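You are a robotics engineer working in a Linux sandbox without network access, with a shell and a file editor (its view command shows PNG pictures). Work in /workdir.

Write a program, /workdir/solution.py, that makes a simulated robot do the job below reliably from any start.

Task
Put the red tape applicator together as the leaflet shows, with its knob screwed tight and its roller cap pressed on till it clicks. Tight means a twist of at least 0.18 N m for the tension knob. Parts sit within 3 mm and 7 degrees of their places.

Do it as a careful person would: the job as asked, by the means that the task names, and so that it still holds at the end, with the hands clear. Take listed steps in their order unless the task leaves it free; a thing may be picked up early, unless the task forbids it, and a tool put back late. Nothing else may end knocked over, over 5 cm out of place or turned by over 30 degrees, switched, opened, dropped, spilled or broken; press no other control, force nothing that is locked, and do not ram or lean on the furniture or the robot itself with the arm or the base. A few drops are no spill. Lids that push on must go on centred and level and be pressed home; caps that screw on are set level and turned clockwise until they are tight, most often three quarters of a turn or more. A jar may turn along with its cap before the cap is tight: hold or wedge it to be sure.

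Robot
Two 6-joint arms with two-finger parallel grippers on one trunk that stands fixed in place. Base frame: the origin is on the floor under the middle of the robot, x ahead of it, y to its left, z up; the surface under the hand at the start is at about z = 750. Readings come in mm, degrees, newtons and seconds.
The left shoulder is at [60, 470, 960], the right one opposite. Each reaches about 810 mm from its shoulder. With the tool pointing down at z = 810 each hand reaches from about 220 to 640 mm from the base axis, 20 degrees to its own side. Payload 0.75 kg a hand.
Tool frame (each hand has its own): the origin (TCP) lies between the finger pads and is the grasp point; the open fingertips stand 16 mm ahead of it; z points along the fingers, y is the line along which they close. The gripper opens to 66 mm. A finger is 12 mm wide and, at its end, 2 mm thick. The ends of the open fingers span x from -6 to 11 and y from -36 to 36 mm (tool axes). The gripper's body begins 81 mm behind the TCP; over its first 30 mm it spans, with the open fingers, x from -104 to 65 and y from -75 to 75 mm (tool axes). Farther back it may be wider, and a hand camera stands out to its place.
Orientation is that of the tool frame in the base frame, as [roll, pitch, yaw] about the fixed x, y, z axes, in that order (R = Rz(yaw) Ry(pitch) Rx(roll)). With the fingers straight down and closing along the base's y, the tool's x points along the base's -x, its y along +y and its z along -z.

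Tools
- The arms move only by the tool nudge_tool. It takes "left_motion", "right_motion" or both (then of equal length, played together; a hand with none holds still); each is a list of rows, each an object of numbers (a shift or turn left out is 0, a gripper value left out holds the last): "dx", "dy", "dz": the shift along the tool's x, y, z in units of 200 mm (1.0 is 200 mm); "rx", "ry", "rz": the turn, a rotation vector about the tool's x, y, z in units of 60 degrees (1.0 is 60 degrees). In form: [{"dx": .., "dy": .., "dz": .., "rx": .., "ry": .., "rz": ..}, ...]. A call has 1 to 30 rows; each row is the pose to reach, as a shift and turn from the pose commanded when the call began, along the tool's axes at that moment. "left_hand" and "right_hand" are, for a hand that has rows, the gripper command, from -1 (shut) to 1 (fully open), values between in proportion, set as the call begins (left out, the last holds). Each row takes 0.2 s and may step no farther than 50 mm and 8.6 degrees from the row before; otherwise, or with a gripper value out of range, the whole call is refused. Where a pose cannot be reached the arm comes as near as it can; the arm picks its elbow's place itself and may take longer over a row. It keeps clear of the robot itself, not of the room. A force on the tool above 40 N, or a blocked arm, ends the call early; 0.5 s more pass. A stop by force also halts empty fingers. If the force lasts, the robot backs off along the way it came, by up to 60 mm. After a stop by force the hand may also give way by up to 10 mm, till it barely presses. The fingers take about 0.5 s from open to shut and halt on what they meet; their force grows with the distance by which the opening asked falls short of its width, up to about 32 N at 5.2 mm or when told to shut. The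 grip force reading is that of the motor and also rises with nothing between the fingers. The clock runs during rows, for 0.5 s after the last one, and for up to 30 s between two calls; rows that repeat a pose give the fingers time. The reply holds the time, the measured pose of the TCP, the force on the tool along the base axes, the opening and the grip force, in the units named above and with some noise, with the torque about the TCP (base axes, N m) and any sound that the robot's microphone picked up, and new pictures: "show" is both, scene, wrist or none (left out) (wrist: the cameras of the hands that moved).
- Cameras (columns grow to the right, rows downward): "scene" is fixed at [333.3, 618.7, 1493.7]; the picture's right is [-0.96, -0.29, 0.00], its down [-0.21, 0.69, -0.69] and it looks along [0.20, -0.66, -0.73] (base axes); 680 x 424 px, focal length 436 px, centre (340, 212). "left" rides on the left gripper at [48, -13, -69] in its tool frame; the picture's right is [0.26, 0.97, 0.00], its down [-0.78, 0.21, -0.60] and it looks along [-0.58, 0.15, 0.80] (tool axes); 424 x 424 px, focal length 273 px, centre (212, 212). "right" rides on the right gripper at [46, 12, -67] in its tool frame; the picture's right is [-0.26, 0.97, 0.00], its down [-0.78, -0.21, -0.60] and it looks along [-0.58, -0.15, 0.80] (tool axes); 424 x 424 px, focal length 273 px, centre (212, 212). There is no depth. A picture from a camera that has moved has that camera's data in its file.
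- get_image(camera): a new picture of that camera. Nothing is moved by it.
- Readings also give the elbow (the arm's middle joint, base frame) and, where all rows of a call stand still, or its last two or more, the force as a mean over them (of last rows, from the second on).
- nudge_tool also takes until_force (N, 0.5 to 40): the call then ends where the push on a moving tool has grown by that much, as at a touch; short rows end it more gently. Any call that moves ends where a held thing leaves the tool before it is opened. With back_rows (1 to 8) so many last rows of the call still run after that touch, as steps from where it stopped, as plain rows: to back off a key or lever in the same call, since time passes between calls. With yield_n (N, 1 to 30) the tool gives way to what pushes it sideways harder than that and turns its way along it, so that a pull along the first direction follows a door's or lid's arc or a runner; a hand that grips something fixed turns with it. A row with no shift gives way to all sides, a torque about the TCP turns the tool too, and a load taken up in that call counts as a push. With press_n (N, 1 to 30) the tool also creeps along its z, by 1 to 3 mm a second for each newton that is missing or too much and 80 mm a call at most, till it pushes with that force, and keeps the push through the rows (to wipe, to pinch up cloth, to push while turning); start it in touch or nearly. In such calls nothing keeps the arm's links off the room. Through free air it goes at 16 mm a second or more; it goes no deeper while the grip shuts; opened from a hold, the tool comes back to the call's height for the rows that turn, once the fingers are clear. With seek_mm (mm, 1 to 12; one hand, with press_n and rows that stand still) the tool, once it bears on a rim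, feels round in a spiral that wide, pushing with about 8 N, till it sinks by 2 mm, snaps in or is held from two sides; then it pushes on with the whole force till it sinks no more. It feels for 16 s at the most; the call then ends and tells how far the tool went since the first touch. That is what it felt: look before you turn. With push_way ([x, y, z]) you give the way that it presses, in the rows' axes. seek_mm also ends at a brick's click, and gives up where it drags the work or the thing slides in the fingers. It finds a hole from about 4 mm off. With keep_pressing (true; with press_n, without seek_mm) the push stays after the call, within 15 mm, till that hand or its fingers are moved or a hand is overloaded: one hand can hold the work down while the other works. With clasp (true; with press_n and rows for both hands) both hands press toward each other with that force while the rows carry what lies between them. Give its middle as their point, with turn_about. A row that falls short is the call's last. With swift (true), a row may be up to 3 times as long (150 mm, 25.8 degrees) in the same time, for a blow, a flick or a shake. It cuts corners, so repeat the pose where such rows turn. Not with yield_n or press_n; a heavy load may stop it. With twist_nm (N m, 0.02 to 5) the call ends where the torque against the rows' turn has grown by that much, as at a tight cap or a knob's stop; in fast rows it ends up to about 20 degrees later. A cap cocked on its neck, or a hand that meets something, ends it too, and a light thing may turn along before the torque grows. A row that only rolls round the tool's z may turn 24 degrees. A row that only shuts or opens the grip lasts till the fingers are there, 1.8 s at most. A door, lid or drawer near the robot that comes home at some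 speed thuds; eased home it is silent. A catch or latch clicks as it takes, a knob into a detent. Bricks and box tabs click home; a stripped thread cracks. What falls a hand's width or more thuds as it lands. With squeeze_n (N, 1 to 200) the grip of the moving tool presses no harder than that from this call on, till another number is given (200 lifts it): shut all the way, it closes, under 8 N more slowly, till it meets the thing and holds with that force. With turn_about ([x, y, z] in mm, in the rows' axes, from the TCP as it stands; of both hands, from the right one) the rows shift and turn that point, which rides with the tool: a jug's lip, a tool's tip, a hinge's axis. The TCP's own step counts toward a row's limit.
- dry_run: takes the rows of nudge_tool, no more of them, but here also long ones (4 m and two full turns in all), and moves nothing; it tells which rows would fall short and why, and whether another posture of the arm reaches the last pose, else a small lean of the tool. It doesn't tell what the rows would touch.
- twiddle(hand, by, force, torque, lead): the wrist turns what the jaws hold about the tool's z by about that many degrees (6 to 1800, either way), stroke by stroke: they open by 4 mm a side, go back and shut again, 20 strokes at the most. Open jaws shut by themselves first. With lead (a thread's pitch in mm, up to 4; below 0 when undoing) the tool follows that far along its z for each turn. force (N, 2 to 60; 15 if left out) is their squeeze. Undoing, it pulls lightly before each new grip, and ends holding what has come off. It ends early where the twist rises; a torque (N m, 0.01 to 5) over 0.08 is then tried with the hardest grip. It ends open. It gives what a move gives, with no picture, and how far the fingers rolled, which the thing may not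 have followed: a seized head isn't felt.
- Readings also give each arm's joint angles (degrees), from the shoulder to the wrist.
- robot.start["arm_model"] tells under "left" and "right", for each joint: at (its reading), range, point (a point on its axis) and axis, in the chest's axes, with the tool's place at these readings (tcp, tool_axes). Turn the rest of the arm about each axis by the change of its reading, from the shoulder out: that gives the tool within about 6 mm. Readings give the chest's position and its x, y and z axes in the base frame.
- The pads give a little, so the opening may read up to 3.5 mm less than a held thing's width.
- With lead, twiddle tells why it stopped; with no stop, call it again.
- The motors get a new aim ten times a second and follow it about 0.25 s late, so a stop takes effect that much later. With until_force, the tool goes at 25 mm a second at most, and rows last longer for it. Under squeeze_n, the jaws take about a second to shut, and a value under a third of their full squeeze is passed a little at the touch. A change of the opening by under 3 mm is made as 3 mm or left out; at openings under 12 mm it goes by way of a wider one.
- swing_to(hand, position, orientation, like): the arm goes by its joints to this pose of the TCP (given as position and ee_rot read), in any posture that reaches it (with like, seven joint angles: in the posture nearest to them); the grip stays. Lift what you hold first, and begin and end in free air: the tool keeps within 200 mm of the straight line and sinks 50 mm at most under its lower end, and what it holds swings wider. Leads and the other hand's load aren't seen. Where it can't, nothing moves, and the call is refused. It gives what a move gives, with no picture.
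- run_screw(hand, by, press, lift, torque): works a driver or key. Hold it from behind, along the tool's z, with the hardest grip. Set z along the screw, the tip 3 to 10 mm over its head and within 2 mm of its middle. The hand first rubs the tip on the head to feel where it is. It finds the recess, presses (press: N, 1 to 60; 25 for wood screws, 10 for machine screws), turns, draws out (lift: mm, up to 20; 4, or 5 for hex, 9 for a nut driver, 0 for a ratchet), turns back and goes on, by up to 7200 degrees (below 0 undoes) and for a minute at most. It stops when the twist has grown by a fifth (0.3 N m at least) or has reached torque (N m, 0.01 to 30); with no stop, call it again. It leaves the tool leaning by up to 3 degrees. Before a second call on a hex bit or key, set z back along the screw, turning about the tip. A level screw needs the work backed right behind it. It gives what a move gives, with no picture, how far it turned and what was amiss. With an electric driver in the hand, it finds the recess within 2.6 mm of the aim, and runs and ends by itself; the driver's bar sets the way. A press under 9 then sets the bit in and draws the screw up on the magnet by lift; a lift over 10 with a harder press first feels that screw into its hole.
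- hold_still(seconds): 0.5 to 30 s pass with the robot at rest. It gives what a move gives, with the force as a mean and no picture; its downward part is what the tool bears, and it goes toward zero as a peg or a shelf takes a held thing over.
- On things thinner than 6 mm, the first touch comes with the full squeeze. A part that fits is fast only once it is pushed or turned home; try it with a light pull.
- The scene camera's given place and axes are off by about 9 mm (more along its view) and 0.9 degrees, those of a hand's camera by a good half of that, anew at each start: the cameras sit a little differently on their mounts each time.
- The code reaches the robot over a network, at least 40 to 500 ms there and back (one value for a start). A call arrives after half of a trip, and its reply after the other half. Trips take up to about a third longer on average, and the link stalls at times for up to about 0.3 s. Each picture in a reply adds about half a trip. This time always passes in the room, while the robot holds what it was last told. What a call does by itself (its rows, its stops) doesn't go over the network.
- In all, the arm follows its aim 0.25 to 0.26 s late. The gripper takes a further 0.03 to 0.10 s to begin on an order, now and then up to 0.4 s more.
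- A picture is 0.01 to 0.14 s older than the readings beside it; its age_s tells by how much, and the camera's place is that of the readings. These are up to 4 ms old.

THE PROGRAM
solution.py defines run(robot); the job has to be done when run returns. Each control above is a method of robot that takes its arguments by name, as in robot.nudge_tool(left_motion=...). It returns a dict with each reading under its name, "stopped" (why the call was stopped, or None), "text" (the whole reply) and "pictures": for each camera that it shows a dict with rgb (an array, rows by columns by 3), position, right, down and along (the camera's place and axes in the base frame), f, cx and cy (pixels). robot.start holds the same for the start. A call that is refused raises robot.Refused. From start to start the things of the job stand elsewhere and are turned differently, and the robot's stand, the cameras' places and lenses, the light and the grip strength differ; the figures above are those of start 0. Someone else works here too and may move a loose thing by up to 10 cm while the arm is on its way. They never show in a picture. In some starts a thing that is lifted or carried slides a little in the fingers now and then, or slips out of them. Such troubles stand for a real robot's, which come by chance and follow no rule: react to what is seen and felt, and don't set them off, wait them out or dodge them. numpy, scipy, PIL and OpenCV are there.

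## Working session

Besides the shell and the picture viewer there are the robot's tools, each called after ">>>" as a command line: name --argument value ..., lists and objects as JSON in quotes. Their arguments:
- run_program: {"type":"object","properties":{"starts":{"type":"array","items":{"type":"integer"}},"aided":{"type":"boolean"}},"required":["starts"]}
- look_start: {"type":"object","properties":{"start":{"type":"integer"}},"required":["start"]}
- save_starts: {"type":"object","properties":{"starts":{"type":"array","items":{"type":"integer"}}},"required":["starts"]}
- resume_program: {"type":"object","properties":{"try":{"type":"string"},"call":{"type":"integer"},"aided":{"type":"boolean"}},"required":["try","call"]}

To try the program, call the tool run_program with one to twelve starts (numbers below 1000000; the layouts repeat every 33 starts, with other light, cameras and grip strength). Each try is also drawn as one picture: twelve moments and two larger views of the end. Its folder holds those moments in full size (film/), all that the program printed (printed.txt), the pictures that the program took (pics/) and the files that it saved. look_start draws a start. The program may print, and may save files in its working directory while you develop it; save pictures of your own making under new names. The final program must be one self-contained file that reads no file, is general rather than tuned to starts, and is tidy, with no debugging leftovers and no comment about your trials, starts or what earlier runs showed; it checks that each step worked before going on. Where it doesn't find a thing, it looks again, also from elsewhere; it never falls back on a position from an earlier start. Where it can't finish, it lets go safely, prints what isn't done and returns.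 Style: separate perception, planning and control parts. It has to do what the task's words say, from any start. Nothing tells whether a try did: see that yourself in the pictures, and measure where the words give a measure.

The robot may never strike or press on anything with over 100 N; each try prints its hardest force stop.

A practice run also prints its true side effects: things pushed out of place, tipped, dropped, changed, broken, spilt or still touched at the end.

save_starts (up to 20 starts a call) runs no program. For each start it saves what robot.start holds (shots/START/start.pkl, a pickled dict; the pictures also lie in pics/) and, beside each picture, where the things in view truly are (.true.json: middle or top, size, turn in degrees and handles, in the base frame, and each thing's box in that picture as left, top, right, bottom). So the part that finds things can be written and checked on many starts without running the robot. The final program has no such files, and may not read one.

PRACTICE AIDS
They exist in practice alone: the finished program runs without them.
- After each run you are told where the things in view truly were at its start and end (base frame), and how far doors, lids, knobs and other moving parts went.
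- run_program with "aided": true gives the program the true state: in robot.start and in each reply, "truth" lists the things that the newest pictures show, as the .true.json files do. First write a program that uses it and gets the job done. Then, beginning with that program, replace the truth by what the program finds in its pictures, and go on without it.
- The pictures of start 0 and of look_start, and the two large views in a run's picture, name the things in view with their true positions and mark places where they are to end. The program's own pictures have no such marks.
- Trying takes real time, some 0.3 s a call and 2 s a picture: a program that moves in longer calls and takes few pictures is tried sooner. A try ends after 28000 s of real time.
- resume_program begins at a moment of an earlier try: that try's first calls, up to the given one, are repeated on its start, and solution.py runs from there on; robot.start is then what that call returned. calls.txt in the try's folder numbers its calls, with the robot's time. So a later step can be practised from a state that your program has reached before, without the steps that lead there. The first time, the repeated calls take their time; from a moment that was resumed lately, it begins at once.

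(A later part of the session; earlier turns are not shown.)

```bash
cd /workdir && cat src/e_planning.py src/f_control.py
```

```text
# ---------------------------------------------------------------- planning

REACH = 598.0


def azimuth(arm, point):
    x, y = np.asarray(point)[:2] - arm.shoulder[:2]
    return np.arctan2(y, x)


def view_poses(arm, point, distance, lowest, rolls=(0,)):
    """Tool poses from which the point shows above the fingers, those that look most steeply first."""
    ray = arm.mount[:3, :3] @ (0, -0.41, 0.912)
    found = []
    for turn, tilt, roll in product(range(-90, 91, 15), range(-15, 41, 5), rolls):
        place = pointing((0, 0, 0), azimuth(arm, point) + turn * DEG, tilt * DEG, roll * DEG)
        place[:3, 3] = point - place[:3, :3] @ (arm.mount[:3, 3] + distance * ray)
        x, y, z = place[:3, 3]
        if 240 < arm.stretch(place) < REACH - 8 and z > lowest and x > 190 and y * SIDES[arm.side] > -120:
            found.append((np.arccos(-place[2, :3] @ ray) + 0.1 * abs(turn * DEG), place))
    return [place for _, place in sorted(found, key=lambda entry: entry[0])]


def view_pose(arm, point, distance, lowest=BOARD_Z + 110):
    for farther in range(0, 400, 30):
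        for place in view_poses(arm, point, distance + farther, lowest):
            if arm.solve(place) is not None:
                return place
    raise Trouble('no view of a place can be reached')


def telling_views(calibration, arm, point, count):
    """Views of the frame that together tell most about this arm's errors."""
    options = []
    for distance in range(230, 560, 40):
        if len(options) < 60:
            for place in view_poses(arm, point, distance, BOARD_Z + 130, (-15, 0, 15))[::4]:
                joints = arm.solve(place)
                if joints is not None and place[0, 3] < 480:
                    twists = np.c_[-arm.error_twists(joints), adjoint(calibration.stands[-1])[:, (0, 1, 5)]]
                    blur = spread(0.4, 0.15) * distance / 230
                    options.append((place, joints, adjoint(pose(-point)) @ twists / blur[:, None]))
    first = 18 * calibration.arms.index(arm)
    index = np.r_[first:first + 18, -3:0]
    known, chosen = np.linalg.inv(calibration.covariance[np.ix_(index, index)]), []
    for _ in range(min(count, len(options))):
        chosen.append(options.pop(np.argmax([np.linalg.slogdet(known + rate.T @ rate)[1] for _, _, rate in options])))
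        known = known + chosen[-1][2].T @ chosen[-1][2]
    return [place for place, _, _ in sorted(chosen, key=lambda option: option[1][5])]


def views_near(arm, tool, point):
    """Poses headed like this one from which the point shows, and a price for how far off each is."""
    views, prices = [], []
    for lean, distance, (right, down) in product((0, 15, 30, 45), (135, 175, 225),
                                                 ((0, -0.45), (-0.4, -0.3), (0.4, -0.3), (0, -0.1))):
        view = tool @ pose(turn=(0, lean * DEG, 0))
        ray = np.array([right, down, 1]) / norm((right, down, 1))
        view[:3, 3] = point - view[:3, :3] @ apply(arm.mount, distance * ray)
        in_range = view[2, 0] < 0.3 and 230 < arm.stretch(view) < REACH
        views.append(view)
        prices.append(norm(view[:3, 3] - tool[:3, 3]) / 600 + lean / 250 if in_range else np.inf)
    return np.array(views), np.array(prices)


def clearest_views(picture, scene, tool, marks):
    """Tool poses near this one, the best first for placing these marks: pairs of a name and a point on that thing."""
    arm, places, options = picture.arm, scene.places(), []
    point = apply(places[marks[0][0]], marks[0][1])
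    lowest = max(places[name][2, 3] + SHAPES[name].height for name, _ in marks) + 12
    views, prices = views_near(arm, tool, point)
    points = hand_points(picture.opening, picture.held)
    clear = Relief(scene).gaps(views, points, 20) > 12
    for view, price in zip(views[clear], prices[clear]):
        joints = arm.solve(view) if price < np.inf and apply(view, points)[:, 2].min() > lowest else None
        if joints is not None:
            sights = [Sight(picture.foreseen(joints=joints), scene, name, places[name]) for name, _ in marks]
            options.append((price + sum(sight.doubt(mark[1]) for sight, mark in zip(sights, marks)), view))
    return [view for _, view in sorted(options, key=lambda option: option[0])] or [view_pose(arm, point, 230, lowest + 70)]


class Relief:
    """Heights of all that stands about, on a grid of 1 mm. Beyond the board the room is given a wide berth."""
    CORNER, CELLS = np.array([0, -800]), np.array([900, 1600])

    def __init__(self, scene, *without):
        x, y = np.ogrid[:self.CELLS[0], :self.CELLS[1]]
        x, y = x + self.CORNER[0] - scene.board[0, 3], y + self.CORNER[1] - scene.board[1, 3]
        (a, b), (c, d) = scene.board[:2, :2]
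        beyond = np.maximum(a * x + c * y - BOARD_SIZE[0] / 2, 0.5 * (np.abs(b * x + d * y) - BOARD_SIZE[1] / 2))
        heights = np.clip((beyond - 30) / 0.6, 0, 255).astype(np.uint8)
        solids = [apply(place, solid.corners) for name, place in scene.others(*without) for solid in SHAPES[name].bodies]
        for corners in sorted(solids, key=lambda corners: corners[:, 2].max()):
            hull = cv2.convexHull(((corners[:, :2] - self.CORNER)[:, ::-1] * 8).astype(np.int32))
            cv2.fillConvexPoly(heights, hull, int(corners[:, 2].max() - BOARD_Z), shift=3)
        if scene.brace is not None:
            x, y, z = (apply(scene.brace, HAND_OUTLINE) - (*self.CORNER, BOARD_Z)).astype(int).T
            np.maximum.at(heights, (x, y), z.clip(0, 255).astype(np.uint8))
        self.widened = {}
        for reach in range(1, 21):
            heights = cv2.dilate(heights, cv2.getStructuringElement(reach % 2, (3, 3)))
            if reach in (1, 3, 6, 10, 20):
                self.widened[reach] = heights

    def gaps(self, places, points, reach):
        """For each pose, the least height of its points over what lies within this reach of them."""
        world = points @ places[:, :3, :3].transpose(0, 2, 1) + places[:, None, :3, 3]
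        x, y = np.moveaxis((world[..., :2] - self.CORNER).round().clip(0, self.CELLS - 1).astype(int), -1, 0)
        return (world[..., 2] - BOARD_Z - self.widened[reach][x, y]).min(1)

    def crowding(self, places, opening):
        """A price for how near the hand comes to things at each pose."""
        fingers, price = finger_points(opening), 0
        for points, reach, least, fine in ((fingers, 1, -1, np.inf), (fingers, 3, -1, 3), (fingers, 6, -1, 1),
                                           (HAND_OUTLINE, 10, 4, np.inf), (HAND_OUTLINE, 20, 10, 2),
                                           (BODY_POINTS, 10, 4, 1)):
            price = price + np.where(self.gaps(places, points, reach) < least, fine, 0)
        return price


class Pinch:
    """A way to hold a thing: at this spot of its top, this deep, across this width, maybe by a part on it."""

    def __init__(self, top, depth, width, spot=(0, 0), heading=0, by=None, price=0):
        self.top, self.depth, self.width, self.spot, self.heading = top, depth, width, spot, heading * DEG
        self.by, self.price = by, price
        self.pad = np.array([TIP[0] - 0.04 * depth, 0, TIP[2] - depth / 2])

    def hold(self, tilt):
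        """The tool's pose in the thing's axes."""
        z = self.top - self.depth + self.depth / 2 * np.cos(tilt) + (8.9 - self.pad[0]) * np.sin(tilt)
        return pointing((*self.spot, z), self.heading, tilt) @ pose(-self.pad)


PINCHES = {
    'frame': [pinch for heading in range(0, 360, 20) for pinch in (
        Pinch(SPINDLE_TOP, 18, 8, SPINDLE, heading),
        Pinch(SPINDLE_TOP, 9, 8, SPINDLE, heading, by='hub', price=4),
        Pinch(PLATE_TOP + 85, 11, 30, SPINDLE, heading, by='knob'))],
    'ring': [Pinch(8, 7.2, 32)],
    'hub': [Pinch(53, 14, 22, heading=45)],
    'tape': [Pinch(48, 22, 12.7, (0, y)) for y in (-44.2, 44.2)],
    'collar': [Pinch(8, 7.2, 26)],
    'knob': [Pinch(16, 11, 30, heading=15)],
    'roller': [Pinch(54, 24, 22)],
    'cap': [Pinch(14, 11.5, 15)],
    'bar': [Pinch(60, 18, 3, heading=heading) for heading in (0, 180)],
    'grip': [Pinch(41.4, 10, 12.4)],
}
TILTS = (0, 7, 14, 21, 28, 33, 37, 41, 45, 49)
RELEASE_PLAY = 10.0
GRIP_DROP = 10.5
BRACE_SPOT = (70, 23)
# Heights over the spindle's top, and how far the hand that turns the knob reaches out at each.
KNOB_HAND_SWEEP = (-10, 55, 70, 80), (38, 72, 75, 110)


def alike(name, place):
    """The poses in which the thing fills the same space."""
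    return np.array([place @ flat(0, 0, yaw, 0) for yaw in np.arange(0, 359 * DEG, SHAPES[name].period or 10 * DEG)])


def effort(arm, relief, places, opening):
    """A price for working at each pose: the arm's stretch, the wrist's turn and the nearness of things."""
    stretch = np.maximum(arm.stretch(places), arm.stretch(up(40) @ places))
    x, y = (places[:, :2, 3] - arm.shoulder[:2]).T
    turn = np.abs(wrap(np.arctan2(-places[:, 1, 0], -places[:, 0, 0]) - np.arctan2(y, x))) / DEG
    price = (turn / 80) ** 2 + np.maximum(stretch - 560, 0) / 20
    price[(stretch > REACH) | (arm.stretch(places) < 215) | (turn > 150)] = np.inf
    able = np.isfinite(price)
    price[able] += relief.crowding(places[able], opening)
    return price


def easiest(arm, relief, places, hold, opening, prices=0):
    """The lowest price of working with this hold on a thing at one of these poses, and that pose."""
    prices = prices + effort(arm, relief, places @ hold, opening)
    for index in np.argsort(prices)[:4]:
        if np.isfinite(prices[index]) and arm.solve(places[index] @ hold) is not None:
            return prices[index], places[index]
    return np.inf, None


Move = namedtuple('Move', 'price arm name pinch hold opening start goal')


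def plan_move(scene, arms, name, goals, prices=0, tilts=TILTS):
    """The easiest way to take a thing to one of these poses, or None."""
    here, there, moves = Relief(scene), Relief(scene, name, *(scene.mounted if name == 'frame' else ())), []
    starts = alike(name, scene.loose[name])
    for tilt, arm, pinch, play in product(tilts, arms, PINCHES[name], (18, 11)):
        price, hold = tilt / 7 + 1.5 * (play < 18) + pinch.price, pinch.hold(tilt * DEG)
        if pinch.by in (None, *scene.mounted) and all(price < move.price for move in moves):
            taking, start = easiest(arm, here, starts, hold, pinch.width + play)
            if start is not None:
                putting, goal = easiest(arm, there, goals, hold, pinch.width + RELEASE_PLAY, prices)
                if goal is not None:
                    moves.append(Move(price + taking + putting, arm, name, pinch, hold, pinch.width + play, start, goal))
    return min(moves, key=lambda move: move.price, default=None)


def seats(scene, name):
    """The poses in which a part may be let go on the frame."""
    spot, z, _ = SEATS[name]
    seat = scene.loose['frame'] @ flat(*spot, 0, z + (GRIP_DROP if name == 'grip' else 0))
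    return alike(name, seat)


def brace_pose(scene, arm):
    """A pose in which shut fingers bear on the frame's plate, clear of a hand that turns the knob, or None."""
    frame, relief, options = scene.loose['frame'], Relief(scene), []
    places = np.array([
        frame @ pointing((*BRACE_SPOT, PLATE_TOP + 3), heading * DEG, tilt * DEG) @ flat(0, 0, roll * DEG, 0) @ pose(-TIP)
        for heading, tilt, roll in product(range(150, 221, 10), range(15, 36, 5), range(90, 271, 15))])
    points = np.array([apply(inv(frame @ flat(*SPINDLE, 0, SPINDLE_TOP)) @ place, HAND_OUTLINE) for place in places])
    room = (norm(points[..., :2]) - np.interp(points[..., 2], *KNOB_HAND_SWEEP)).min(1)
    prices = np.maximum(40 - room, 0) / 3 + relief.crowding(places, 0)
    for index in np.flatnonzero((room > 10) & np.isfinite(prices)):
        joints = arm.solve(places[index])
        if joints is not None and joints[4] > 20 * DEG:
            options.append((prices[index] + joints[3] ** 2 + (joints[5] / 2) ** 2, places[index]))
            log('   brace', options[-1][0], room[index], joints / DEG) if options[-1][0] <= min(o[0] for o in options) else 0  #D
    return min(options, key=lambda option: option[0], default=(0, None))[1]


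def raised(arm, place, z):
    """The pose lifted to this height, and drawn in as far as the arm needs."""
    place = up(max(0, z - place[2, 3])) @ place
    inward = np.r_[arm.shoulder[:2] - place[:2, 3], 0]
    return pose(inward / norm(inward) * 1.2 * max(0, arm.stretch(place) - REACH)) @ place


def route(arm, relief, joints, goal, points):
    """The ends of the lowest swing that takes these points of the hand clear from above here to above the goal."""
    start = arm.place(joints)
    for z in np.arange(min(start[2, 3], goal[2, 3]), BOARD_Z + 330, 15):
        ends = raised(arm, start, z), raised(arm, goal, z)
        first, last = arm.solve(ends[0], joints), arm.solve(ends[1])
        if first is not None and last is not None:
            shares = np.linspace(0, 1, int(np.abs(last - first).max() / (2.5 * DEG)) + 3)
            places = np.array([arm.place(first + (last - first) * share) for share in shares])
            if relief.gaps(places, points, 20).min() > 10:
                return ends
    raise Trouble('no free way for the hand')


def free_spots(scene, name, spots, *without):
    """Those of these poses in which the thing stands on the board, well clear of all others."""
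    shape, relief = SHAPES[name], Relief(scene, name, *without)
    inside = np.array([scene.within_board(apply(spot, shape.underside)).min() > 4 for spot in spots])
    return spots[inside & (relief.gaps(spots, shape.underside, 20) > -1)]


def strain_at_work(arms, frame):
    """By how much the arms are short of reaching all seats on the frame with the fingers straight down."""
    left, right = (arm.shoulder[:2] for arm in arms)
    spindle, pin, socket, notch = (apply(frame, (*spot, 0))[:2] for spot in (SPINDLE, PIN, SOCKET, NOTCH))
    return max(norm(spindle - left) - 560, norm(pin - right) - 565, norm(socket - right) - 570,
               norm(notch - right) - 645, abs(wrap(yaw_of(frame) + 90 * DEG)) / DEG - 40)


def in_the_way(scene, frame):
    """The loose things that leave too little room for work on a frame at this pose."""
    room = Prism(rectangle(-100, 105, -78, 70), -10, 200)
    return [name for name, place in scene.loose.items() if name != 'frame'
            and room.distance(apply(inv(frame) @ place, SHAPES[name].underside)).min() < 0]


def work_place(scene, arms):
    """Where the frame is best worked on, and the things that have to make way for that."""
    options = []
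    for x, y, yaw in product(range(320, 430, 10), range(-60, 70, 10), range(-120, -59, 15)):
        frame = flat(x, y, yaw * DEG)
        strain, inside = strain_at_work(arms, frame), scene.within_board(apply(frame, SHAPES['frame'].underside)).min()
        if strain < 15 and inside > -12:
            names = in_the_way(scene, frame)
            price = max(strain, -15) / 5 + 4 * max(strain, 0) + max(0, 5 - inside) / 2 + abs(yaw + 90) / 30
            price += 3 * len(names) + 100 * (scene_hits(scene, frame, 'holder'))
            options.append((price, frame, [name for name in names if name not in ('holder', 'bar')]))
    return min(options, key=lambda option: option[0])[1:]


def scene_hits(scene, frame, name):
    points = apply(inv(frame) @ scene.loose[name], SHAPES[name].underside)
    return Prism(rectangle(-95, 95, -65, 61), -10, 200).distance(points).min() < 0


def frame_stops(scene, goal):
    """Free poses for the frame on its way to a goal, and a price for each."""
    spots = np.array([flat(x, y, yaw * DEG) for x in goal[0, 3] + np.arange(-60, 121, 20)
                      for y in goal[1, 3] + np.arange(-90, 91, 30) for yaw in range(0, 360, 30)])
    spots = free_spots(scene, 'frame', spots, *scene.mounted)
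    prices = [norm(spot[:2, 3] - goal[:2, 3]) / 15 + abs(wrap(yaw_of(spot) - yaw_of(goal))) for spot in spots]
    best = np.argsort(prices)[:120]
    return spots[best], np.array(prices)[best]


def side_spots(scene, name, frame, near):
    """Free poses on the board, away from a frame at work, and a price for each."""
    spots = np.array([flat(x, y) for x in range(220, 520, 20) for y in range(-460, 461, 20)])
    away = Prism(rectangle(-105, 110, -85, 75), -10, 200).distance(apply(inv(frame), spots[:, :3, 3]))
    spots = free_spots(scene, name, spots[away > SHAPES[name].radius])
    side = 1 if SEATS[name][0] is SPINDLE else -1
    prices = np.maximum(norm(spots[:, :2, 3] - (60, 470 * side)) - 480, 0) / 10
    prices += norm(spots[:, :2, 3] - near) / 150
    best = np.argsort(prices)[:25]
    yaws = alike(name, np.eye(4)) if SHAPES[name].period != np.pi else alike('ring', np.eye(4))
    return (spots[best, None] @ yaws).reshape(-1, 4, 4), np.repeat(prices[best], len(yaws))


# ---------------------------------------------------------------- control

class Hand:
    """Moves one hand to true poses, leading each soft joint by its sag and its friction.

    joints, place: where the hand is; target: the joints last wanted; aim: the joints last commanded;
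    way: how each joint last moved, from -1 to 1; held: the name of what it holds and that thing's pose in the tool.
    """

    def __init__(self, robot, side):
        self.robot, self.side, self.arm = robot, side, Arm(robot.start, side)
        self.way, self.held, self.pinch, self.hold, self.sounds = np.zeros(6), None, None, None, []
        self.note(robot.start)
        self.picture = Picture(self.arm, robot.start)
        self.target, self.aim = self.joints, self.joints + self.lead(self.joints, self.way)

    @property
    def place(self):
        return self.arm.place(self.joints)

    def load(self):
        """The pose of the held thing."""
        return self.place @ self.held[1]

    def note(self, reply):
        self.reply, self.joints, self.opening = reply, self.arm.read(reply), reply[self.side + '_gripper_width']
        self.torque = reply[self.side + '_torque'][2]
        if reply.get('heard'):
            log('   heard', reply['heard'])  #D
            self.sounds.append(str(reply['heard']))

    def holds(self):
        """Whether the fingers still stand as wide as what they took."""
        return self.held is not None and -4.5 < self.opening - self.pinch.width < 2.5 and self.opening > 0.6

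    def heard(self, word):
        return any(word in sound for sound in self.sounds)

    def check_grip(self):
        if self.held and not self.holds():
            raise Trouble(f'the {self.held[0]} is not between the fingers')

    def lead(self, joints, way):
        """By how much the command has to be ahead of joints that move this way."""
        load = np.clip(np.sin(joints[1]), -0.3, 0.8)
        sag = np.array([0, -0.72 - 0.9 * load, -0.52, 0, 0, 0])
        return (sag + way * np.array([0.24, 0.48 + 0.45 * load, 0.38, 0.15, 0.08, 0.18])) * DEG

    def send(self, aims, **options):
        back = inv(self.arm.chain(self.aim)[0])
        rows = [untwist(back @ self.arm.chain(aim)[0]) / spread(200, 60) for aim in aims]
        motion = [dict(zip(('dx', 'dy', 'dz', 'rx', 'ry', 'rz'), map(float, row))) for row in rows]
        self.note(self.robot.nudge_tool(**{self.side + '_motion': motion}, **options))
        self.aim = aims[-1]
        if self.reply['stopped']:
            log('   stopped:', self.reply['stopped'])  #D
            self.target, self.aim = self.joints, self.joints + self.lead(self.joints, self.way)
        self.check_grip()

    def follow(self, path, **options):
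        """Runs along a path of joints; tells whether it got to the end."""
        offset, aims = self.aim - self.target - self.lead(self.target, self.way), []
        for joints in path:
            self.way, self.target = np.clip(self.way + (joints - self.target) / (0.06 * DEG), -1, 1), joints
            aims.append(joints + self.lead(joints, self.way) + offset)
        for first in range(0, len(aims), 30):
            self.send(aims[first:first + 30], **options)
            if self.reply['stopped']:
                return False
        return True

    def reach(self, goal, near=None):
        joints = self.arm.solve(goal, near)
        if joints is None:
            raise Trouble('a pose is out of reach')
        return joints

    def swing(self, goal, speed=30):
        """Goes by the joints to a pose, through free air."""
        end, start = self.reach(goal), self.joints
        places = [self.arm.place(start + (end - start) * share) for share in np.linspace(0, 1, 9)]
        steps = np.array([untwist(inv(a) @ b) for a, b in zip(places, places[1:])])
        rows = int(8 * 1.57 * max(norm(steps[:, :3]).max() / speed, norm(steps[:, 3:]).max() / (7 * DEG))) + 2
        self.target = self.aim - self.lead(start, self.way)
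        if not self.follow([start + (end - start) * share for share in eased(rows)] + [end]):
            raise Trouble('the arm was stopped on its way')
        self.aim = np.clip(self.aim, *(self.joints + self.lead(self.joints, way) for way in (-1.5, 1.5)))
        self.target = self.joints

    def slide(self, goal, speed=12, **options):
        """Goes straight to a pose; tells whether it got to the end."""
        start, path = self.arm.place(self.target), [self.target]
        step = untwist(inv(start) @ goal)
        for share in eased(int(1.57 * max(norm(step[:3]) / speed, norm(step[3:]) / (4 * DEG))) + 1):
            path.append(self.reach(between(start, goal, share), path[-1]))
        return self.follow(path[1:] + path[-1:], **options)

    def shift(self, step, speed=4, **options):
        return self.slide(pose(step) @ self.arm.place(self.target), speed, **options)

    def strain(self):
        """How far the hand is from where it is sent, which tells how hard it presses."""
        return self.place[:3, 3] - self.arm.place(self.target)[:3, 3]

    def settle(self, goal, point, tolerance, tries=4):
        """In free air, corrects until this point of the tool is where the goal has it."""
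        for attempt in range(tries):
            miss = apply(goal, point) - apply(self.place, point)
            log('   settle', miss)  #D
            if norm(miss) > (7.5 if attempt else 15):
                raise Trouble('something holds the hand up')
            if norm(miss[:2]) < tolerance and abs(miss[2]) < 2 * tolerance:
                break
            self.shift(0.7 * miss * (1, 1, abs(miss[2]) > tolerance))
        joints = self.arm.solve(goal, self.joints)
        self.target = self.joints if joints is None else joints

    def roll(self, angle):
        """Turns the last joint alone, counter-clockwise from above."""
        shares = np.linspace(0, 1, int(abs(angle) / (20 * DEG)) + 2)[1:]
        self.follow([self.target + np.r_[np.zeros(5), angle * share] for share in shares])

    def turn(self, angle, lead=0, **options):
        """Turns the held thing clockwise about its upright, sinking by the lead for each turn; tells if it got there."""
        start, path = self.arm.place(self.target), [self.target]
        centre = apply(start, self.held[1][:3, 3])
        for turned in np.linspace(0, angle, int(angle / (8.01 * DEG)) + 2)[1:]:
            goal = pose(centre - (0, 0, lead * turned / (2 * np.pi)), (0, 0, -turned)) @ pose(-centre) @ start
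            path.append(self.reach(goal, path[-1]))
        return self.follow(path[1:], **options)

    def travel(self, goal, relief):
        """Goes up, across and down to a pose, clear of all things."""
        first, last = route(self.arm, relief, self.joints, goal, hand_points(self.opening, self.held))
        if norm(first[:3, 3] - self.place[:3, 3]) > 1:
            self.slide(first, 20)
        self.swing(last, 22 if self.held else 35)
        if norm(last[:3, 3] - goal[:3, 3]) > 1:
            self.slide(goal, 20)

    def fingers(self, opening):
        return {self.side + '_hand': float(np.clip(2 * opening / FULL_OPENING - 1, -1, 1))}

    def grip(self, opening, **options):
        self.send([self.aim] * 3, **self.fingers(opening), **options)

    def open(self):
        if self.opening < FULL_OPENING - 3:
            self.grip(FULL_OPENING)

    def look(self):
        self.send([self.aim], show='wrist')
        self.picture = Picture(self.arm, self.reply, self.held)
        return self.picture


def eased(rows):
    return np.sin(np.linspace(0, np.pi / 2, rows + 1)[1:]) ** 2
```

```bash
cd /workdir && sed -n 1,300p src/g_job.py
```

```text
# ---------------------------------------------------------------- the job

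LOOSE_THINGS = ('ring', 'cap', 'grip', 'tape', 'hub', 'holder', 'roller', 'knob', 'collar')
# Where a part is tried on its guide: the hand hops along the fingers' width and sweeps across it.
HOPS, SWEEP = (0, 0, 1.2, -1.2, 0, 2.2, -2.2), (0, 2, 2, -2, -2, -2)
PITCH, STROKE = 1.25, 240 * DEG
# The twist that the knob is given, and the least that counts when the fingers slip; both leave room for friction.
TWIST_WANTED, TWIST_ENOUGH = 0.38, 0.31
ATTEMPTS = 7


class Bench:
    """Both hands and what they know of the scene; keeps that knowledge true by looking."""

    def __init__(self, robot):
        self.hands = {side: Hand(robot, side) for side in SIDES}
        self.arms = [hand.arm for hand in self.hands.values()]
        self.scene, self.calibration, self.missing = Scene(), Calibration(self.arms), {}

    def go(self, hand, goal):
        if self.scene.board is None:
            hand.swing(goal)
        else:
            hand.travel(goal, Relief(self.scene))

    def park(self, hand):
        rest = pointing((290, 420 * SIDES[hand.side], 1010), 0)
        if norm(hand.place[:3, 3] - rest[:3, 3]) > 40:
            self.go(hand, rest)

    def use(self, arm):
        """The hand of this arm, with the other one out of its way or holding the frame."""
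        left, right = self.hands.values()
        if arm is right.arm:
            self.park(left)
            self.scene.brace = None
        elif self.scene.brace is None:
            self.park(right)
        return self.hands[arm.side]

    def survey(self):
        pictures = []
        for arm in self.arms:
            hand = self.use(arm)
            own = [hand.picture]
            for x, y in ((260, 60), (520, 60), (540, 230), (500, 400), (250, 410), (250, 240)):
                self.go(hand, view_pose(arm, np.array([x, y * SIDES[arm.side], BOARD_Z]), 330, BOARD_Z + 170))
                own.append(hand.look())
            arm.mount = max(map(fit_mount, own), key=lambda fit: fit[1])[0]
            pictures += own[1:]
        for fit in filter(None, (find_frame(picture, self.scene) for picture in pictures)):
            self.calibration.add(fit)
        self.calibrate(4)
        for arm in self.arms:
            arm.board_tone = board_tone([picture for picture in pictures if picture.arm is arm])
        self.scene.board = find_board(pictures)
        for name in LOOSE_THINGS:
            fit = find_thing(pictures, self.scene, name)
            if fit:
                self.record(name, fit.place)
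        for name in LOOSE_THINGS:
            if name not in self.scene.loose:
                self.search(name)

    def calibrate(self, views):
        for arm in self.arms[::-1]:
            hand = self.use(arm)
            for place in telling_views(self.calibration, arm, self.calibration.stands[-1][:3, 3] + (0, 0, 20), views):
                self.go(hand, place)
                fit = find_frame(hand.look(), self.scene, self.calibration.stands[-1])
                log('  cal', arm.side, fit and (fit.count, fit.support, fit.agreement), len(self.calibration.stands))  #D
                if fit:
                    self.calibration.add(fit)
        self.scene.loose['frame'] = self.calibration.stands[-1]

    def record(self, name, place):
        self.scene.loose[name] = level(place, BOARD_Z)
        self.missing.pop(name, None)
        if name == 'holder' and 'bar' not in self.scene.mounted:
            self.scene.loose['bar'] = flat(*place[:2, 3], wrap(yaw_of(place) + 90 * DEG, np.pi) - 90 * DEG, BOARD_Z + 3)

    def search(self, name):
        """Looks for a thing around where it was, then all over the board."""
        points = list(apply(self.scene.board, list(product((-80, 80), range(-320, 321, 160), [0]))))
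        last = self.missing.get(name, self.scene.loose.get(name))
        if last is not None:
            points = sorted(points + [np.r_[last[:2, 3], BOARD_Z]], key=lambda point: norm(point - last[:3, 3]))
        for point in points:
            hand = self.use(self.arms[int(point[1] < 0)])
            self.go(hand, view_pose(hand.arm, point, 300, BOARD_Z + 150))
            if name == 'frame':
                fit = find_frame(hand.look(), self.scene, last)
            else:
                fit = find_thing([hand.look()], self.scene, name)
            log('  search', name, point, fit and fit.place[:3, 3], truth(name))  #D
            if fit:
                self.record(name, fit.place)
                return fit
        raise Trouble(f'the {name} is not to be seen')

    def views(self, hand, tool, *marks):
        return clearest_views(hand.picture.foreseen(opening=hand.opening, held=hand.held), self.scene, tool, marks)

    def sight(self, picture, name, point):
        """A loose thing's pose, level and true to this picture at this point of it; None if it is far from where it was."""
        last, fit = self.scene.loose[name], None
        if name == 'frame':
            fit = best_fit(picture, self.scene, name, last, belief((3, 3, 1), (0.3, 0.3, 2)))
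        if fit is None or not fit.holds(40, 0.7):
            fit = locate(picture, self.scene, name, last[:2, 3])
        log('  seen', name, fit and (fit.place[:3, 3], yaw_of(fit.place) / DEG, fit.count, fit.support, fit.agreement), truth(name))  #D
        if fit is None:
            self.missing[name] = last
            return None
        keep(fit)  #D
        place = level_about(fit.place, point)
        self.record(name, place)
        return place

    def see_frame(self, hand, tool, point):
        """The frame's pose as seen from near this tool pose, true at this point of it."""
        for view in self.views(hand, tool, ('frame', point))[:5:2]:
            self.go(hand, view)
            frame = self.sight(self.look(hand), 'frame', point)
            if frame is not None:
                return frame
        raise Trouble('the frame is not where it was')

    def glance(self, picture, name, place, prior):
        """The fit of a thing that the hand is close over, or None if too little of it shows."""
        fit = best_fit(picture, self.scene, name, place, prior)
        log('  glance', name, fit.place[:3, 3] - place[:3, 3], fit.count, fit.support, fit.agreement)  #D
        if fit.count > 30 and (fit.quality() < 0.9 or norm(fit.place[:3, 3] - place[:3, 3]) > 8):
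            keep(fit)  #D
            self.missing[name] = place
            raise Trouble(f'the {name} has been moved')
        return fit if fit.holds(40, 0.7) else None

    def look(self, hand, known=True):
        """A picture from this hand, which also tells how a held thing sits between the fingers."""
        picture = hand.look()
        if hand.held:
            fit = fit_held(picture, hand.pinch.pad, known)
            log('  in hand', untwist(inv(picture.tool()) @ fit.place @ inv(hand.held[1]))[3:] / DEG, (inv(picture.tool()) @ fit.place - hand.held[1])[:3, 3], fit.count, fit.support, fit.agreement, hand.opening)  #D
            keep(fit) if fit.quality() < 1.5 else 0  #D
            if fit.quality() > 1:
                hand.held = picture.held = (fit.name, inv(picture.tool()) @ fit.place)
        return picture


class Handling(Bench):
    """Takes things up, and stands them elsewhere."""

    def take(self, name, plan):
        """Looks at a thing from above until it is where the plan has it, then picks it up."""
        seen = 'holder' if name == 'bar' else name
        point = (*(SPINDLE if name == 'frame' else (0, 0)), SHAPES[seen].height)
        for _ in range(4):
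            move = plan()
            if move is None:
                raise Trouble(f'the {name} cannot be reached')
            hand = self.use(move.arm)
            log(' take', name, move.arm.side, 'tilt', lean_of(move.hold) / DEG, 'price', move.price, move.start[:3, 3])  #D
            hand.open()
            self.go(hand, self.views(hand, move.start @ move.hold, (seen, point))[0])
            found = self.sight(hand.look(), seen, point)
            if found is None:
                self.search(seen)
                continue
            place, period = self.scene.loose[name], SHAPES[name].period
            turn = wrap(yaw_of(place) - yaw_of(move.start), period) if period else 0
            if norm(place[:2, 3] - move.start[:2, 3]) < 10 and abs(turn) < 16 * DEG:
                start = flat(*place[:2, 3], yaw_of(move.start) + turn, place[2, 3] + 0.7 * (found[2, 3] - BOARD_Z))
                self.pick_up(hand, move._replace(start=start), seen)
                return hand, move
        raise Trouble(f'the {name} is not where it was seen')

    def pick_up(self, hand, move, seen):
        name, grasp = move.name, move.start @ move.hold
        above = up(move.pinch.depth + 8) @ grasp
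        hand.grip(move.opening)
        self.go(hand, above)
        hand.settle(above, TIP, 1.5)
        self.glance(hand.look(), seen, self.scene.loose[seen], belief((3, 3, 1.5), (0.4, 0.4, 3)))
        hand.slide(grasp, 8)
        hand.settle(grasp, TIP, 0.9, 2)
        hand.grip(0)
        log('  gripped', hand.place[:3, 3] - grasp[:3, 3], hand.opening)  #D
        held = inv(move.hold)
        held[:3, 3] += (inv(hand.place) @ move.start - held)[:3, 3] * (1, 0, 1)
        hand.held, hand.pinch, hand.hold = (name, held), move.pinch, move.hold
        del self.scene.loose[name]
        hand.check_grip()
        hand.slide(up(25) @ grasp, 8)
        self.look(hand, known=False)

    def set_down(self, hand, goal):
        name, held = hand.held
        self.go(hand, up(12) @ goal @ inv(held))
        hand.settle(up(12) @ goal @ inv(held), held[:3, 3], 1.5)
        hand.slide(up(-2) @ goal @ inv(held), 4)
        self.record(name, hand.load())
        log('  set down', (hand.place @ held - goal)[:3, 3])  #D
        self.let_go(hand)

    def let_go(self, hand):
        hand.held = None
        hand.grip(max(hand.pinch.width + RELEASE_PLAY, 13))
        hand.slide(raised(hand.arm, hand.place, hand.place[2, 3] + hand.pinch.depth + 25), 12)
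        hand.open()

    def carry(self, name, goals, prices=0):
        hand, move = self.take(name, lambda: plan_move(self.scene, self.arms, name, goals, prices))
        self.set_down(hand, move.goal)

    def set_aside(self, name, frame):
        self.carry(name, *side_spots(self.scene, name, frame, self.scene.loose[name][:2, 3]))

    def easiest_for(self, hand, places, prices=0):
        """Of these poses for the thing that this hand took last, the one that it reaches best, or None."""
        hold = inv(hand.held[1]) if hand.held else hand.hold
        return easiest(hand.arm, Relief(self.scene), places, hold, hand.pinch.width + RELEASE_PLAY, prices)[1]

    def put_away(self, hand):
        """Stands the held thing on a free spot of the board."""
        name = hand.held[0]
        spot = self.easiest_for(hand, *side_spots(self.scene, name, self.scene.loose['frame'], hand.place[:2, 3]))
        if spot is None:
            raise Trouble(f'there is no room for the {name}')
        self.set_down(self.use(hand.arm), spot)

    def bring_frame(self):
        """Stands the frame where both hands reach it well."""
        goal, names = work_place(self.scene, self.arms)
        log('frame to', goal[:2, 3], yaw_of(goal) / DEG, names)  #D
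        for name in names:
            self.set_aside(name, goal)
        for _ in range(2):
            if plan_move(self.scene, self.arms, 'frame', goal[None]) is None:
                self.carry('frame', *frame_stops(self.scene, goal))
        self.carry('frame', goal[None])
        fit = self.search('frame')
        if not self.scene.mounted:
            self.calibration.add(fit, moved=True)
            self.calibrate(2)

    def withdraw(self, hand):
        """After a setback: notes what has left the fingers, and lifts the hand clear."""
        if hand.held and (not hand.holds() or hand.held[0] in self.scene.mounted):
            if hand.held[0] not in self.scene.mounted:
                self.missing[hand.held[0]] = hand.load()
            hand.held = None
        if hand.held is None and hand.opening < FULL_OPENING - 3:
            hand.grip(hand.opening + RELEASE_PLAY)
        if hand.side == 'right' and self.scene.brace is not None:
            self.use(hand.arm)
        if hand.place[2, 3] < BOARD_Z + 150:
            hand.slide(raised(hand.arm, hand.place, BOARD_Z + 160), 10)


class Job(Handling):
    """Mounts the parts in the leaflet's order."""

    def __init__(self, robot):
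        super().__init__(robot)
        self.setbacks, self.done, self.unconfirmed = (Trouble, robot.Refused), [], []
        self.worker, self.knob_turns, self.knob_drags = None, 0, []

    def fetch(self, name):
        def plan():
            arms, tilts = (self.arms[:1], [0]) if name == 'knob' else (self.arms, TILTS)
            return plan_move(self.scene, arms, name, seats(self.scene, name), 0, tilts)
        if strain_at_work(self.arms, self.scene.loose['frame']) > (20 if self.scene.mounted else 0):
            self.bring_frame()
        if plan() is None:
            self.set_aside(name, self.scene.loose['frame'])
        self.take(name, plan)

    def line_up(self, hand, guide):
        """Takes a fresh look at the held part and at the frame; gives the frame's pose and the part's seat on it."""
        name = hand.held[0]
        for _ in range(3):
            goal, last = self.easiest_for(hand, seats(self.scene, name)), self.scene.loose['frame']
            if goal is None:
                raise Trouble(f'the seat of the {name} cannot be reached')
            frame = self.see_frame(hand, goal @ inv(hand.held[1]), guide)
            if norm(apply(frame, guide) - apply(last, guide)) < 12:
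                return frame, inv(last) @ goal
        raise Trouble('the frame does not stay in its place')

    def hover(self, hand, place, speed, tolerance):
        """Brings the held part to rest in this pose."""
        held = hand.held[1]
        hand.slide(place @ inv(held), speed)
        hand.settle(place @ inv(held), held[:3, 3], tolerance)

    def feel(self, hand, entry):
        """Presses the held part on its guide and sweeps it from side to side; tells whether it has gone in."""
```

```bash
cd /workdir && sed -n 300,570p src/g_job.py; cat dev/harness.py dev/exp.py dev/ed.py dev/t11.py build.sh
```

```text
        """Presses the held part on its guide and sweeps it from side to side; tells whether it has gone in."""
        push, enough = (6, 2.2) if hand.held[0] in ('knob', 'cap') else (8, 4)
        hand.slide(up(-push) @ entry @ inv(hand.held[1]), 3)
        across = hand.place[:3, 1] * (1, 1, 0)
        for step, side in enumerate(SWEEP):
            if step == 0 or (hand.load() - entry)[2, 3] < -enough:
                self.look(hand)
            miss = (hand.load() - entry)[:3, 3]
            log('   feel', side, (miss @ np.cross(across, (0, 0, 1)), miss @ across, miss[2]), hand.reply[hand.side + '_wrist_force'])  #D
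            if miss[2] < -enough and lean_of(hand.load()) < 5 * DEG:
                hand.shift(hand.strain() * (1, 1, 0))
                return True
            if norm(miss[:2]) > 5 or lean_of(hand.load()) > 4 * DEG:
                break
            hand.shift(across * (side - miss @ across), 1.5)
        return False

    def insert(self, hand):
        """Brings the held part into its guide; gives the pose in which it is to be let go."""
        name = hand.held[0]
        spot, _, top = SEATS[name]
        guide = np.r_[spot, top]
        frame, seat = self.line_up(hand, guide)
        mouth = level(seat, top)
        self.go(hand, up(20) @ frame @ mouth @ inv(hand.held[1]))
        for number, hop in enumerate(HOPS):
            self.hover(hand, up(9) @ frame @ mouth, 6, 1.5)
            picture = self.look(hand)
            if name == 'knob' and number and tape_offset(picture, apply(frame, guide)[:2], 10)[2] > 5:
                self.hover(hand, up(-4) @ frame @ mouth, 3, 3)
                return frame @ seat
            fit = self.glance(picture, 'frame', frame, belief((2.5, 2.5, 0.7) if number else 0.7, (0.2, 0.2, 0.5), pose(guide)))
            log('   guide', fit and apply(fit.place, guide) - apply(frame, guide))  #D
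            frame = level_about(fit.place, guide) if fit else frame
            self.record('frame', frame)
            entry = pose(hop * np.cross(hand.place[:3, 1], (0, 0, 1))) @ frame @ mouth
            self.hover(hand, up(4) @ entry, 4, 0.6)
            if self.feel(hand, entry):
                felt = (hand.load() - frame @ mouth)[:3, 3] * (1, 1, 0) * (name != 'grip')
                return pose(felt) @ frame @ seat
            hand.shift((0, 0, 12))
        raise Trouble(f'the {name} does not go in')

    def lower(self, hand, goal):
        """Takes the held part down its guide, in stages so as not to force it."""
        name, held = hand.held
        rise = (hand.load() - goal)[2, 3]
        for height in [rise - 12] * int(rise > 20) + [-2]:
            hand.slide(up(height) @ goal @ inv(held), 8)
            log('  lower', height, (hand.load() - goal)[:3, 3] @ goal[:3, :3], hand.reply[hand.side + '_wrist_force'])  #D
            if (hand.load() - goal)[2, 3] > height + 7:
                raise Trouble(f'the {name} does not go down')
        if name == 'grip':
            hand.settle(goal @ inv(held), held[:3, 3], 0.8, 2)

    def put_on(self, hand):
        save(self, 'put_on', hand)  #D
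        name, self.worker = hand.held[0], self.use(hand.arm)
        hand.sounds.clear()
        goal = self.insert(hand)
        if name not in ('knob', 'cap'):
            self.lower(hand, goal)
        self.scene.mounted[name] = flat(*SEATS[name][0], yaw_of(inv(self.scene.loose['frame']) @ goal), SEATS[name][1])
        if name not in ('knob', 'cap'):
            self.let_go(hand)

    def press_cap(self, hand):
        """Pushes the cap down till it clicks, in the fingers or else under their tips."""
        seat = self.scene.places()['cap']
        if hand.held is None:
            hand.grip(0)
            self.go(hand, up(hand.pinch.depth + 8) @ seat @ hand.hold)
            hand.settle(up(hand.pinch.depth + 8) @ seat @ hand.hold, TIP, 0.7)
            hand.shift((0, 0, -8))
        spot = hand.place[:2, 3]
        for _ in range(9):
            if not hand.heard('snap'):
                hand.shift((*0.5 * (spot - hand.place[:2, 3]), -3))
                log('  press', hand.place[:3, 3], hand.reply[hand.side + '_wrist_force'])  #D
        if not hand.heard('snap'):
            raise Trouble('the cap does not click')
        self.let_go(hand)

    def steady(self):
        """Holds the frame down with the right hand's shut fingers, beside the socket, which would turn against them."""
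        hand, spot = self.use(self.arms[1]), np.r_[PIN, PIN_TOP]
        hand.open()
        point = apply(self.scene.loose['frame'], spot)
        self.see_frame(hand, pointing(point, azimuth(hand.arm, point)), spot)
        place = brace_pose(self.scene, hand.arm)
        if place is None:
            raise Trouble('there is no room to hold the frame')
        hand.grip(0)
        self.go(hand, up(25) @ place)
        hand.settle(up(25) @ place, TIP, 1.5)
        hand.slide(up(-2) @ place, 5)
        for _ in range(5):
            if hand.strain()[2] < 6:
                hand.shift((0, 0, -3))
        log('  braced', apply(inv(self.scene.loose['frame']) @ hand.place, TIP), hand.strain(), hand.reply[hand.side + '_wrist_force'])  #D
        self.scene.brace = hand.place

    def screw(self, hand):
        """Runs the knob down in long strokes till the twist rises; then tightens it."""
        if hand.held is None:
            hand.open()
            self.go(hand, up(8) @ self.easiest_for(hand, seats(self.scene, 'knob')) @ hand.hold)
        for _ in range(16):
            if hand.held is None:
                self.grip_knob(hand)
            start = hand.joints[5]
            free = hand.turn(np.clip(start + 135 * DEG, 10 * DEG, STROKE), PITCH, twist_nm=0.12)
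            log('   turn', self.knob_turns, hand.joints[5] / DEG, hand.torque, (hand.place @ hand.held[1])[:3, 3], hand.opening, hand.reply[hand.side + '_wrist_force'])  #D
            self.knob_turns += (start - hand.joints[5]) / (2 * np.pi)
            if free:
                self.knob_drags.append(hand.torque)
            self.release_knob(hand)
            if not free:
                self.grip_knob(hand)
                tight = self.tighten(hand, np.median(self.knob_drags or [0.2]))
                self.release_knob(hand)
                if tight:
                    return self.let_go(hand)
        raise Trouble('the knob does not get tight')

    def release_knob(self, hand):
        yaw = yaw_of(inv(self.scene.loose['frame']) @ hand.load())
        self.scene.mounted['knob'], hand.held = flat(*SPINDLE, yaw, SEATS['knob'][1]), None
        hand.open()

    def grip_knob(self, hand):
        """Turns the open hand back and takes the knob where it is seen."""
        knob = up(max(0, 6 - self.knob_turns) * PITCH) @ self.scene.places()['knob']
        hand.roll(STROKE / 2 - hand.joints[5])
        knob = min(alike('knob', knob), key=lambda place: abs(wrap(yaw_of(place @ hand.hold) - yaw_of(hand.place))))
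        hand.slide(knob @ hand.hold, 5)
        fit = fit_knob(hand.look(), knob)
        log('   knob', fit.place[:3, 3] - knob[:3, 3], wrap(yaw_of(fit.place) - yaw_of(knob)) / DEG, fit.support, fit.agreement, truth('knob'), truth('frame'))  #D
        if not fit.holds(30, 0.5):
            raise Trouble('the knob is not where it was')
        self.scene.loose['frame'] = pose((*(fit.place - knob)[:2, 3], 0)) @ self.scene.loose['frame']
        grasp = level(fit.place) @ hand.hold
        hand.slide(grasp, 5, **hand.fingers(42))
        hand.settle(grasp, (0, 0, 10), 0.8)
        hand.grip(0)
        hand.held = ('knob', inv(hand.hold))
        hand.shift((0, 0, -3))

    def tighten(self, hand, drag):
        """Turns on in short steps till the twist, less the wrist's own drag, is high enough; False if it never is."""
        twists, peak = [0], 0
        for _ in range(25):
            hand.turn(3 * DEG)
            twists.append(hand.torque - drag)
            log('   tight', hand.joints[5] / DEG, twists[-1], (hand.place @ hand.held[1])[:3, 3], hand.opening, hand.reply[hand.side + '_wrist_force'])  #D
            peak = max(peak, np.mean(twists[-2:]))
            slipped = max(twists[-2:]) < peak - 0.1
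            if peak > TWIST_WANTED or slipped:
                break
        return peak > TWIST_ENOUGH

    def brush_in(self, hand):
        """Brushes over the palm grip from both ends, which slides it off a shoulder of its notch."""
        hand.grip(0)
        for way in (1, -1):
            start, end = (self.scene.places()['grip'] @ pose((way * x, 0, hand.pinch.depth + 2)) @ hand.hold
                          for x in (50, 28))
            self.go(hand, start)
            hand.settle(start, TIP, 0.7)
            hand.slide(end, 3)
        self.let_go(hand)

    def sits(self, hand, name):
        """Whether a look shows a mounted part in its place."""
        guide, shape = np.r_[SEATS[name][0], SEATS[name][2]], SHAPES[name]
        marks = [('frame', guide), (name, (0.8 * shape.radius, 0, shape.height))]
        for turn in (0, 45, -45):
            self.go(hand, self.views(hand, self.scene.places()[name] @ flat(0, 0, turn * DEG, 0) @ hand.hold, *marks)[0])
            frame = self.sight(hand.look(), 'frame', guide)
            if frame is None:
                self.search('frame')
                self.use(hand.arm)
                continue
            seat = frame @ self.scene.mounted[name]
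            fit = fit_seated(hand.picture, self.scene, name, seat)
            middle = up(shape.height / 2)
            miss = untwist(inv(seat @ middle) @ fit.place @ middle)
            keep(fit)  #D
            log('  after', miss / spread(1, 1), fit.count, fit.support, fit.agreement, truth(name), truth('frame'))  #D
            if fit.holds(12, 0.6) and norm(miss[:2]) < 2.5 and abs(miss[2]) < 4 and norm(miss[3:5]) < 6 * DEG:
                return name != 'grip' or abs(miss[4]) < 2.5 * DEG
        return False

    def mount(self, name):
        """Mounts one part, from whatever state an earlier attempt has left."""
        log('MOUNT', name)  #D
        for lost in list(self.missing):
            self.search(lost)
        if name not in self.scene.mounted:
            for hand in self.hands.values():
                if hand.held and (hand.held[0] != name or self.easiest_for(hand, seats(self.scene, name)) is None):
                    self.put_away(hand)
            if not any(hand.held for hand in self.hands.values()):
                self.fetch(name)
        if name == 'knob':
            self.steady()
        if name not in self.scene.mounted:
            self.put_on(next(hand for hand in self.hands.values() if hand.held))
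        hand = self.use(self.worker.arm)
        if name == 'knob':
            self.screw(hand)
            self.park(self.use(self.arms[1]))
        elif name == 'cap':
            self.press_cap(hand)
        good = self.sits(hand, name)
        if name == 'grip' and not good:
            self.brush_in(hand)
            good = self.sits(hand, name)
        log('  sits', good)  #D
        if not good:
            self.unconfirmed.append(name)
        self.done.append(name)

    def persist(self, step, *arguments):
        for attempt in range(ATTEMPTS):
            try:
                if attempt:
                    for hand in self.hands.values():
                        self.withdraw(hand)
                return step(*arguments)
            except self.setbacks as setback:
                print(f'Setback: {setback}.')
                log('SETBACK', setback)  #D
                save(self, 'run')  #D
        for hand in self.hands.values():
            with suppress(*self.setbacks):
                self.withdraw(hand)
        raise Trouble('too many setbacks')

    def leave(self, hand):
        """Stands down what the hand still holds, and takes it clear."""
        if hand.held:
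            self.put_away(hand)
        self.park(self.use(hand.arm))

    def run(self):
        try:
            self.persist(self.survey)
            for name in SEATS:
                if name in self.done: continue  #D
                save(self, 'run')  #D
                self.persist(self.mount, name)
        except Trouble as trouble:
            print(f'Giving up: {trouble}.')
        finally:
            for hand in self.hands.values():
                with suppress(Trouble):
                    self.persist(self.leave, hand)
        undone = [name for name in SEATS if name not in self.done]
        print(f'Not mounted: {", ".join(undone)}.' if undone else 'All parts are mounted.')
        if self.unconfirmed:
            print(f'Not seen to sit right: {", ".join(self.unconfirmed)}.')


def run(robot):
    Job(robot).run()
import sys, os, traceback; sys.path.insert(0,'/workdir/dev')
import main; from main import *; from rec import *; del run
np.set_printoptions(precision=1,suppress=True,linewidth=200)
def fmt(a):
    if isinstance(a,(float,np.floating)): return '%.2f'%a
    if isinstance(a,(tuple,list)): return '('+' '.join(map(fmt,a))+')'
    if isinstance(a,dict): return ' '.join(f'{k}={fmt(v)}' for k,v in a.items())
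    if isinstance(a,np.ndarray) and a.ndim==1: return '['+' '.join('%.1f'%x for x in a)+']'
    return str(a)
def run(robot):
    R=Rec(robot); out=open('out.txt','w'); base=[0]
    N=lambda: len(R.log)-1+base[0]
    main.log=lambda *a: print(N(),*map(fmt,a),file=out,flush=True)
    def truth(n):
        t=R.truth.get(n); return t and 'T[%.0f %.0f %.0f y%.0f t%.0f]'%(*t['centre'][:2],t['foot_top_z'][0],t['yaw'],t['tilt'])
    main.truth=truth
    def keep(f):
        import load; cv2.imwrite('fit_%03d_%s.jpg'%(N(),f.name),load.show(f,212,2,1.3))
    main.keep=keep
    class P(pickle.Pickler):
        def persistent_id(s,o): return 'R' if o is R else None
    class U(pickle.Unpickler):
        def persistent_load(s,i): return R
    def save(job,method,*args):
        with open('ck_%d.pkl'%N(),'wb') as f: P(f).dump((job,method,args))
        main.log('ck',method)
    main.save=save
    try:
        if robot.start['t']>0:
            f=open('/workdir/resume.txt').read().split(); base[0]=int(f[1])
            job,method,args=U(open(f'/workdir/runs/{f[0]}/ck_{f[1]}.pkl','rb')).load()
            for k,v in vars(Scene()).items(): vars(job.scene).setdefault(k,v)
            main.Bench.survey=lambda s:None
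            if len(f)>2:
                import exp; return getattr(exp,f[2])(job,main,*map(float,f[3:]))
            getattr(job,method)(*args)
            if method!='run': job.run()
        else: Job(R).run()
    except Exception: print(traceback.format_exc()[-900:],file=out,flush=True)
    finally: main.log('end t',R.log[-1][2]['t']); R.save()
def experiment(job,main,limit):
    from main import DEG
    main.TIGHTENING_TORQUE=limit; main.ATTEMPTS=1
    h=job.hands['left']; h.pinch=main.PINCHES['knob'][0]; h.hold=h.pinch.hold(0)
    old=main.Job.tighten
    def tighten(s,hand,drag):
        ok=old(s,hand,drag); main.log('drag',drag)
        for way in (-1,1):
            for k in range(8):
                hand.follow([hand.target-way*main.np.r_[0,0,0,0,0,1.5*DEG]]*1)
                main.log('hyst',way,hand.aim[5]/DEG,hand.joints[5]/DEG,hand.torque)
        return ok
    main.Job.tighten=tighten
    job.persist(job.mount,'knob')
class Ed:
    def __init__(s,name): s.p='/workdir/src/'+[f for f in __import__('os').listdir('/workdir/src') if f.startswith(name)][0]; s.s=open(s.p).read()
    def __enter__(s): return s
    def __exit__(s,t,*a):
        if t is None: open(s.p,'w').write(s.s)
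    def __call__(s,a,b,n=1):
        assert s.s.count(a)==n,(s.s.count(a),a)
        s.s=s.s.replace(a,b)
    def block(s,start,end,new):
        assert s.s.count(start)==1,(s.s.count(start),start)
        i=s.s.index(start); j=s.s.index(end,i+1) if end else len(s.s)
        s.s=s.s[:i]+new+s.s[j:]
from load import *
import main
def job_at(run,ck):
    class U(pickle.Unpickler):
        def persistent_load(s,i): return None
        def find_class(s,m,n):
            if n=='Refused': return Exception
            return super().find_class(m,n)
    return U(open(f'/workdir/runs/{run}/ck_{ck}.pkl','rb')).load()[0]
def pics(run,job,lo,hi):
    L=pickle.load(open(f'/workdir/runs/{run}/log.pkl','rb')); out=[]
    for i,(n,k,r) in enumerate(L):
        for s in SIDES:
            if lo<=i<=hi and s in r.get('pictures',{}):
                p=Picture(job.hands[s].arm,r); p.i=i; p.known=r['known']; out.append(p)
    return out
if __name__=='__main__':
    job=job_at('018_start3',336); sc=job.scene; sc.loose['frame']=flat(381.6,-4.6,-90*DEG)
    for p in pics('018_start3',job,325,400):
        t=time.time(); f=find_frame(p,sc); g=locate(p,sc,'frame',(381.6,-4.6))
        print(p.i,[x and (x.place[:3,3].round(1),round(yaw_of(x.place)/DEG),x.count,round(x.support,2),round(x.agreement,2)) for x in (f,g)],round(time.time()-t,1))
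    t=time.time(); v=clearest_views(p.foreseen(opening=66,held=None),sc,flat(400,0,0,830)@pointing((0,0,0),0.7,0.3),[('frame',(*PIN,PIN_TOP))]); print(len(v),v[0],time.time()-t)
cd /workdir; cat src/[a-h]_*.py > dev/main.py
```

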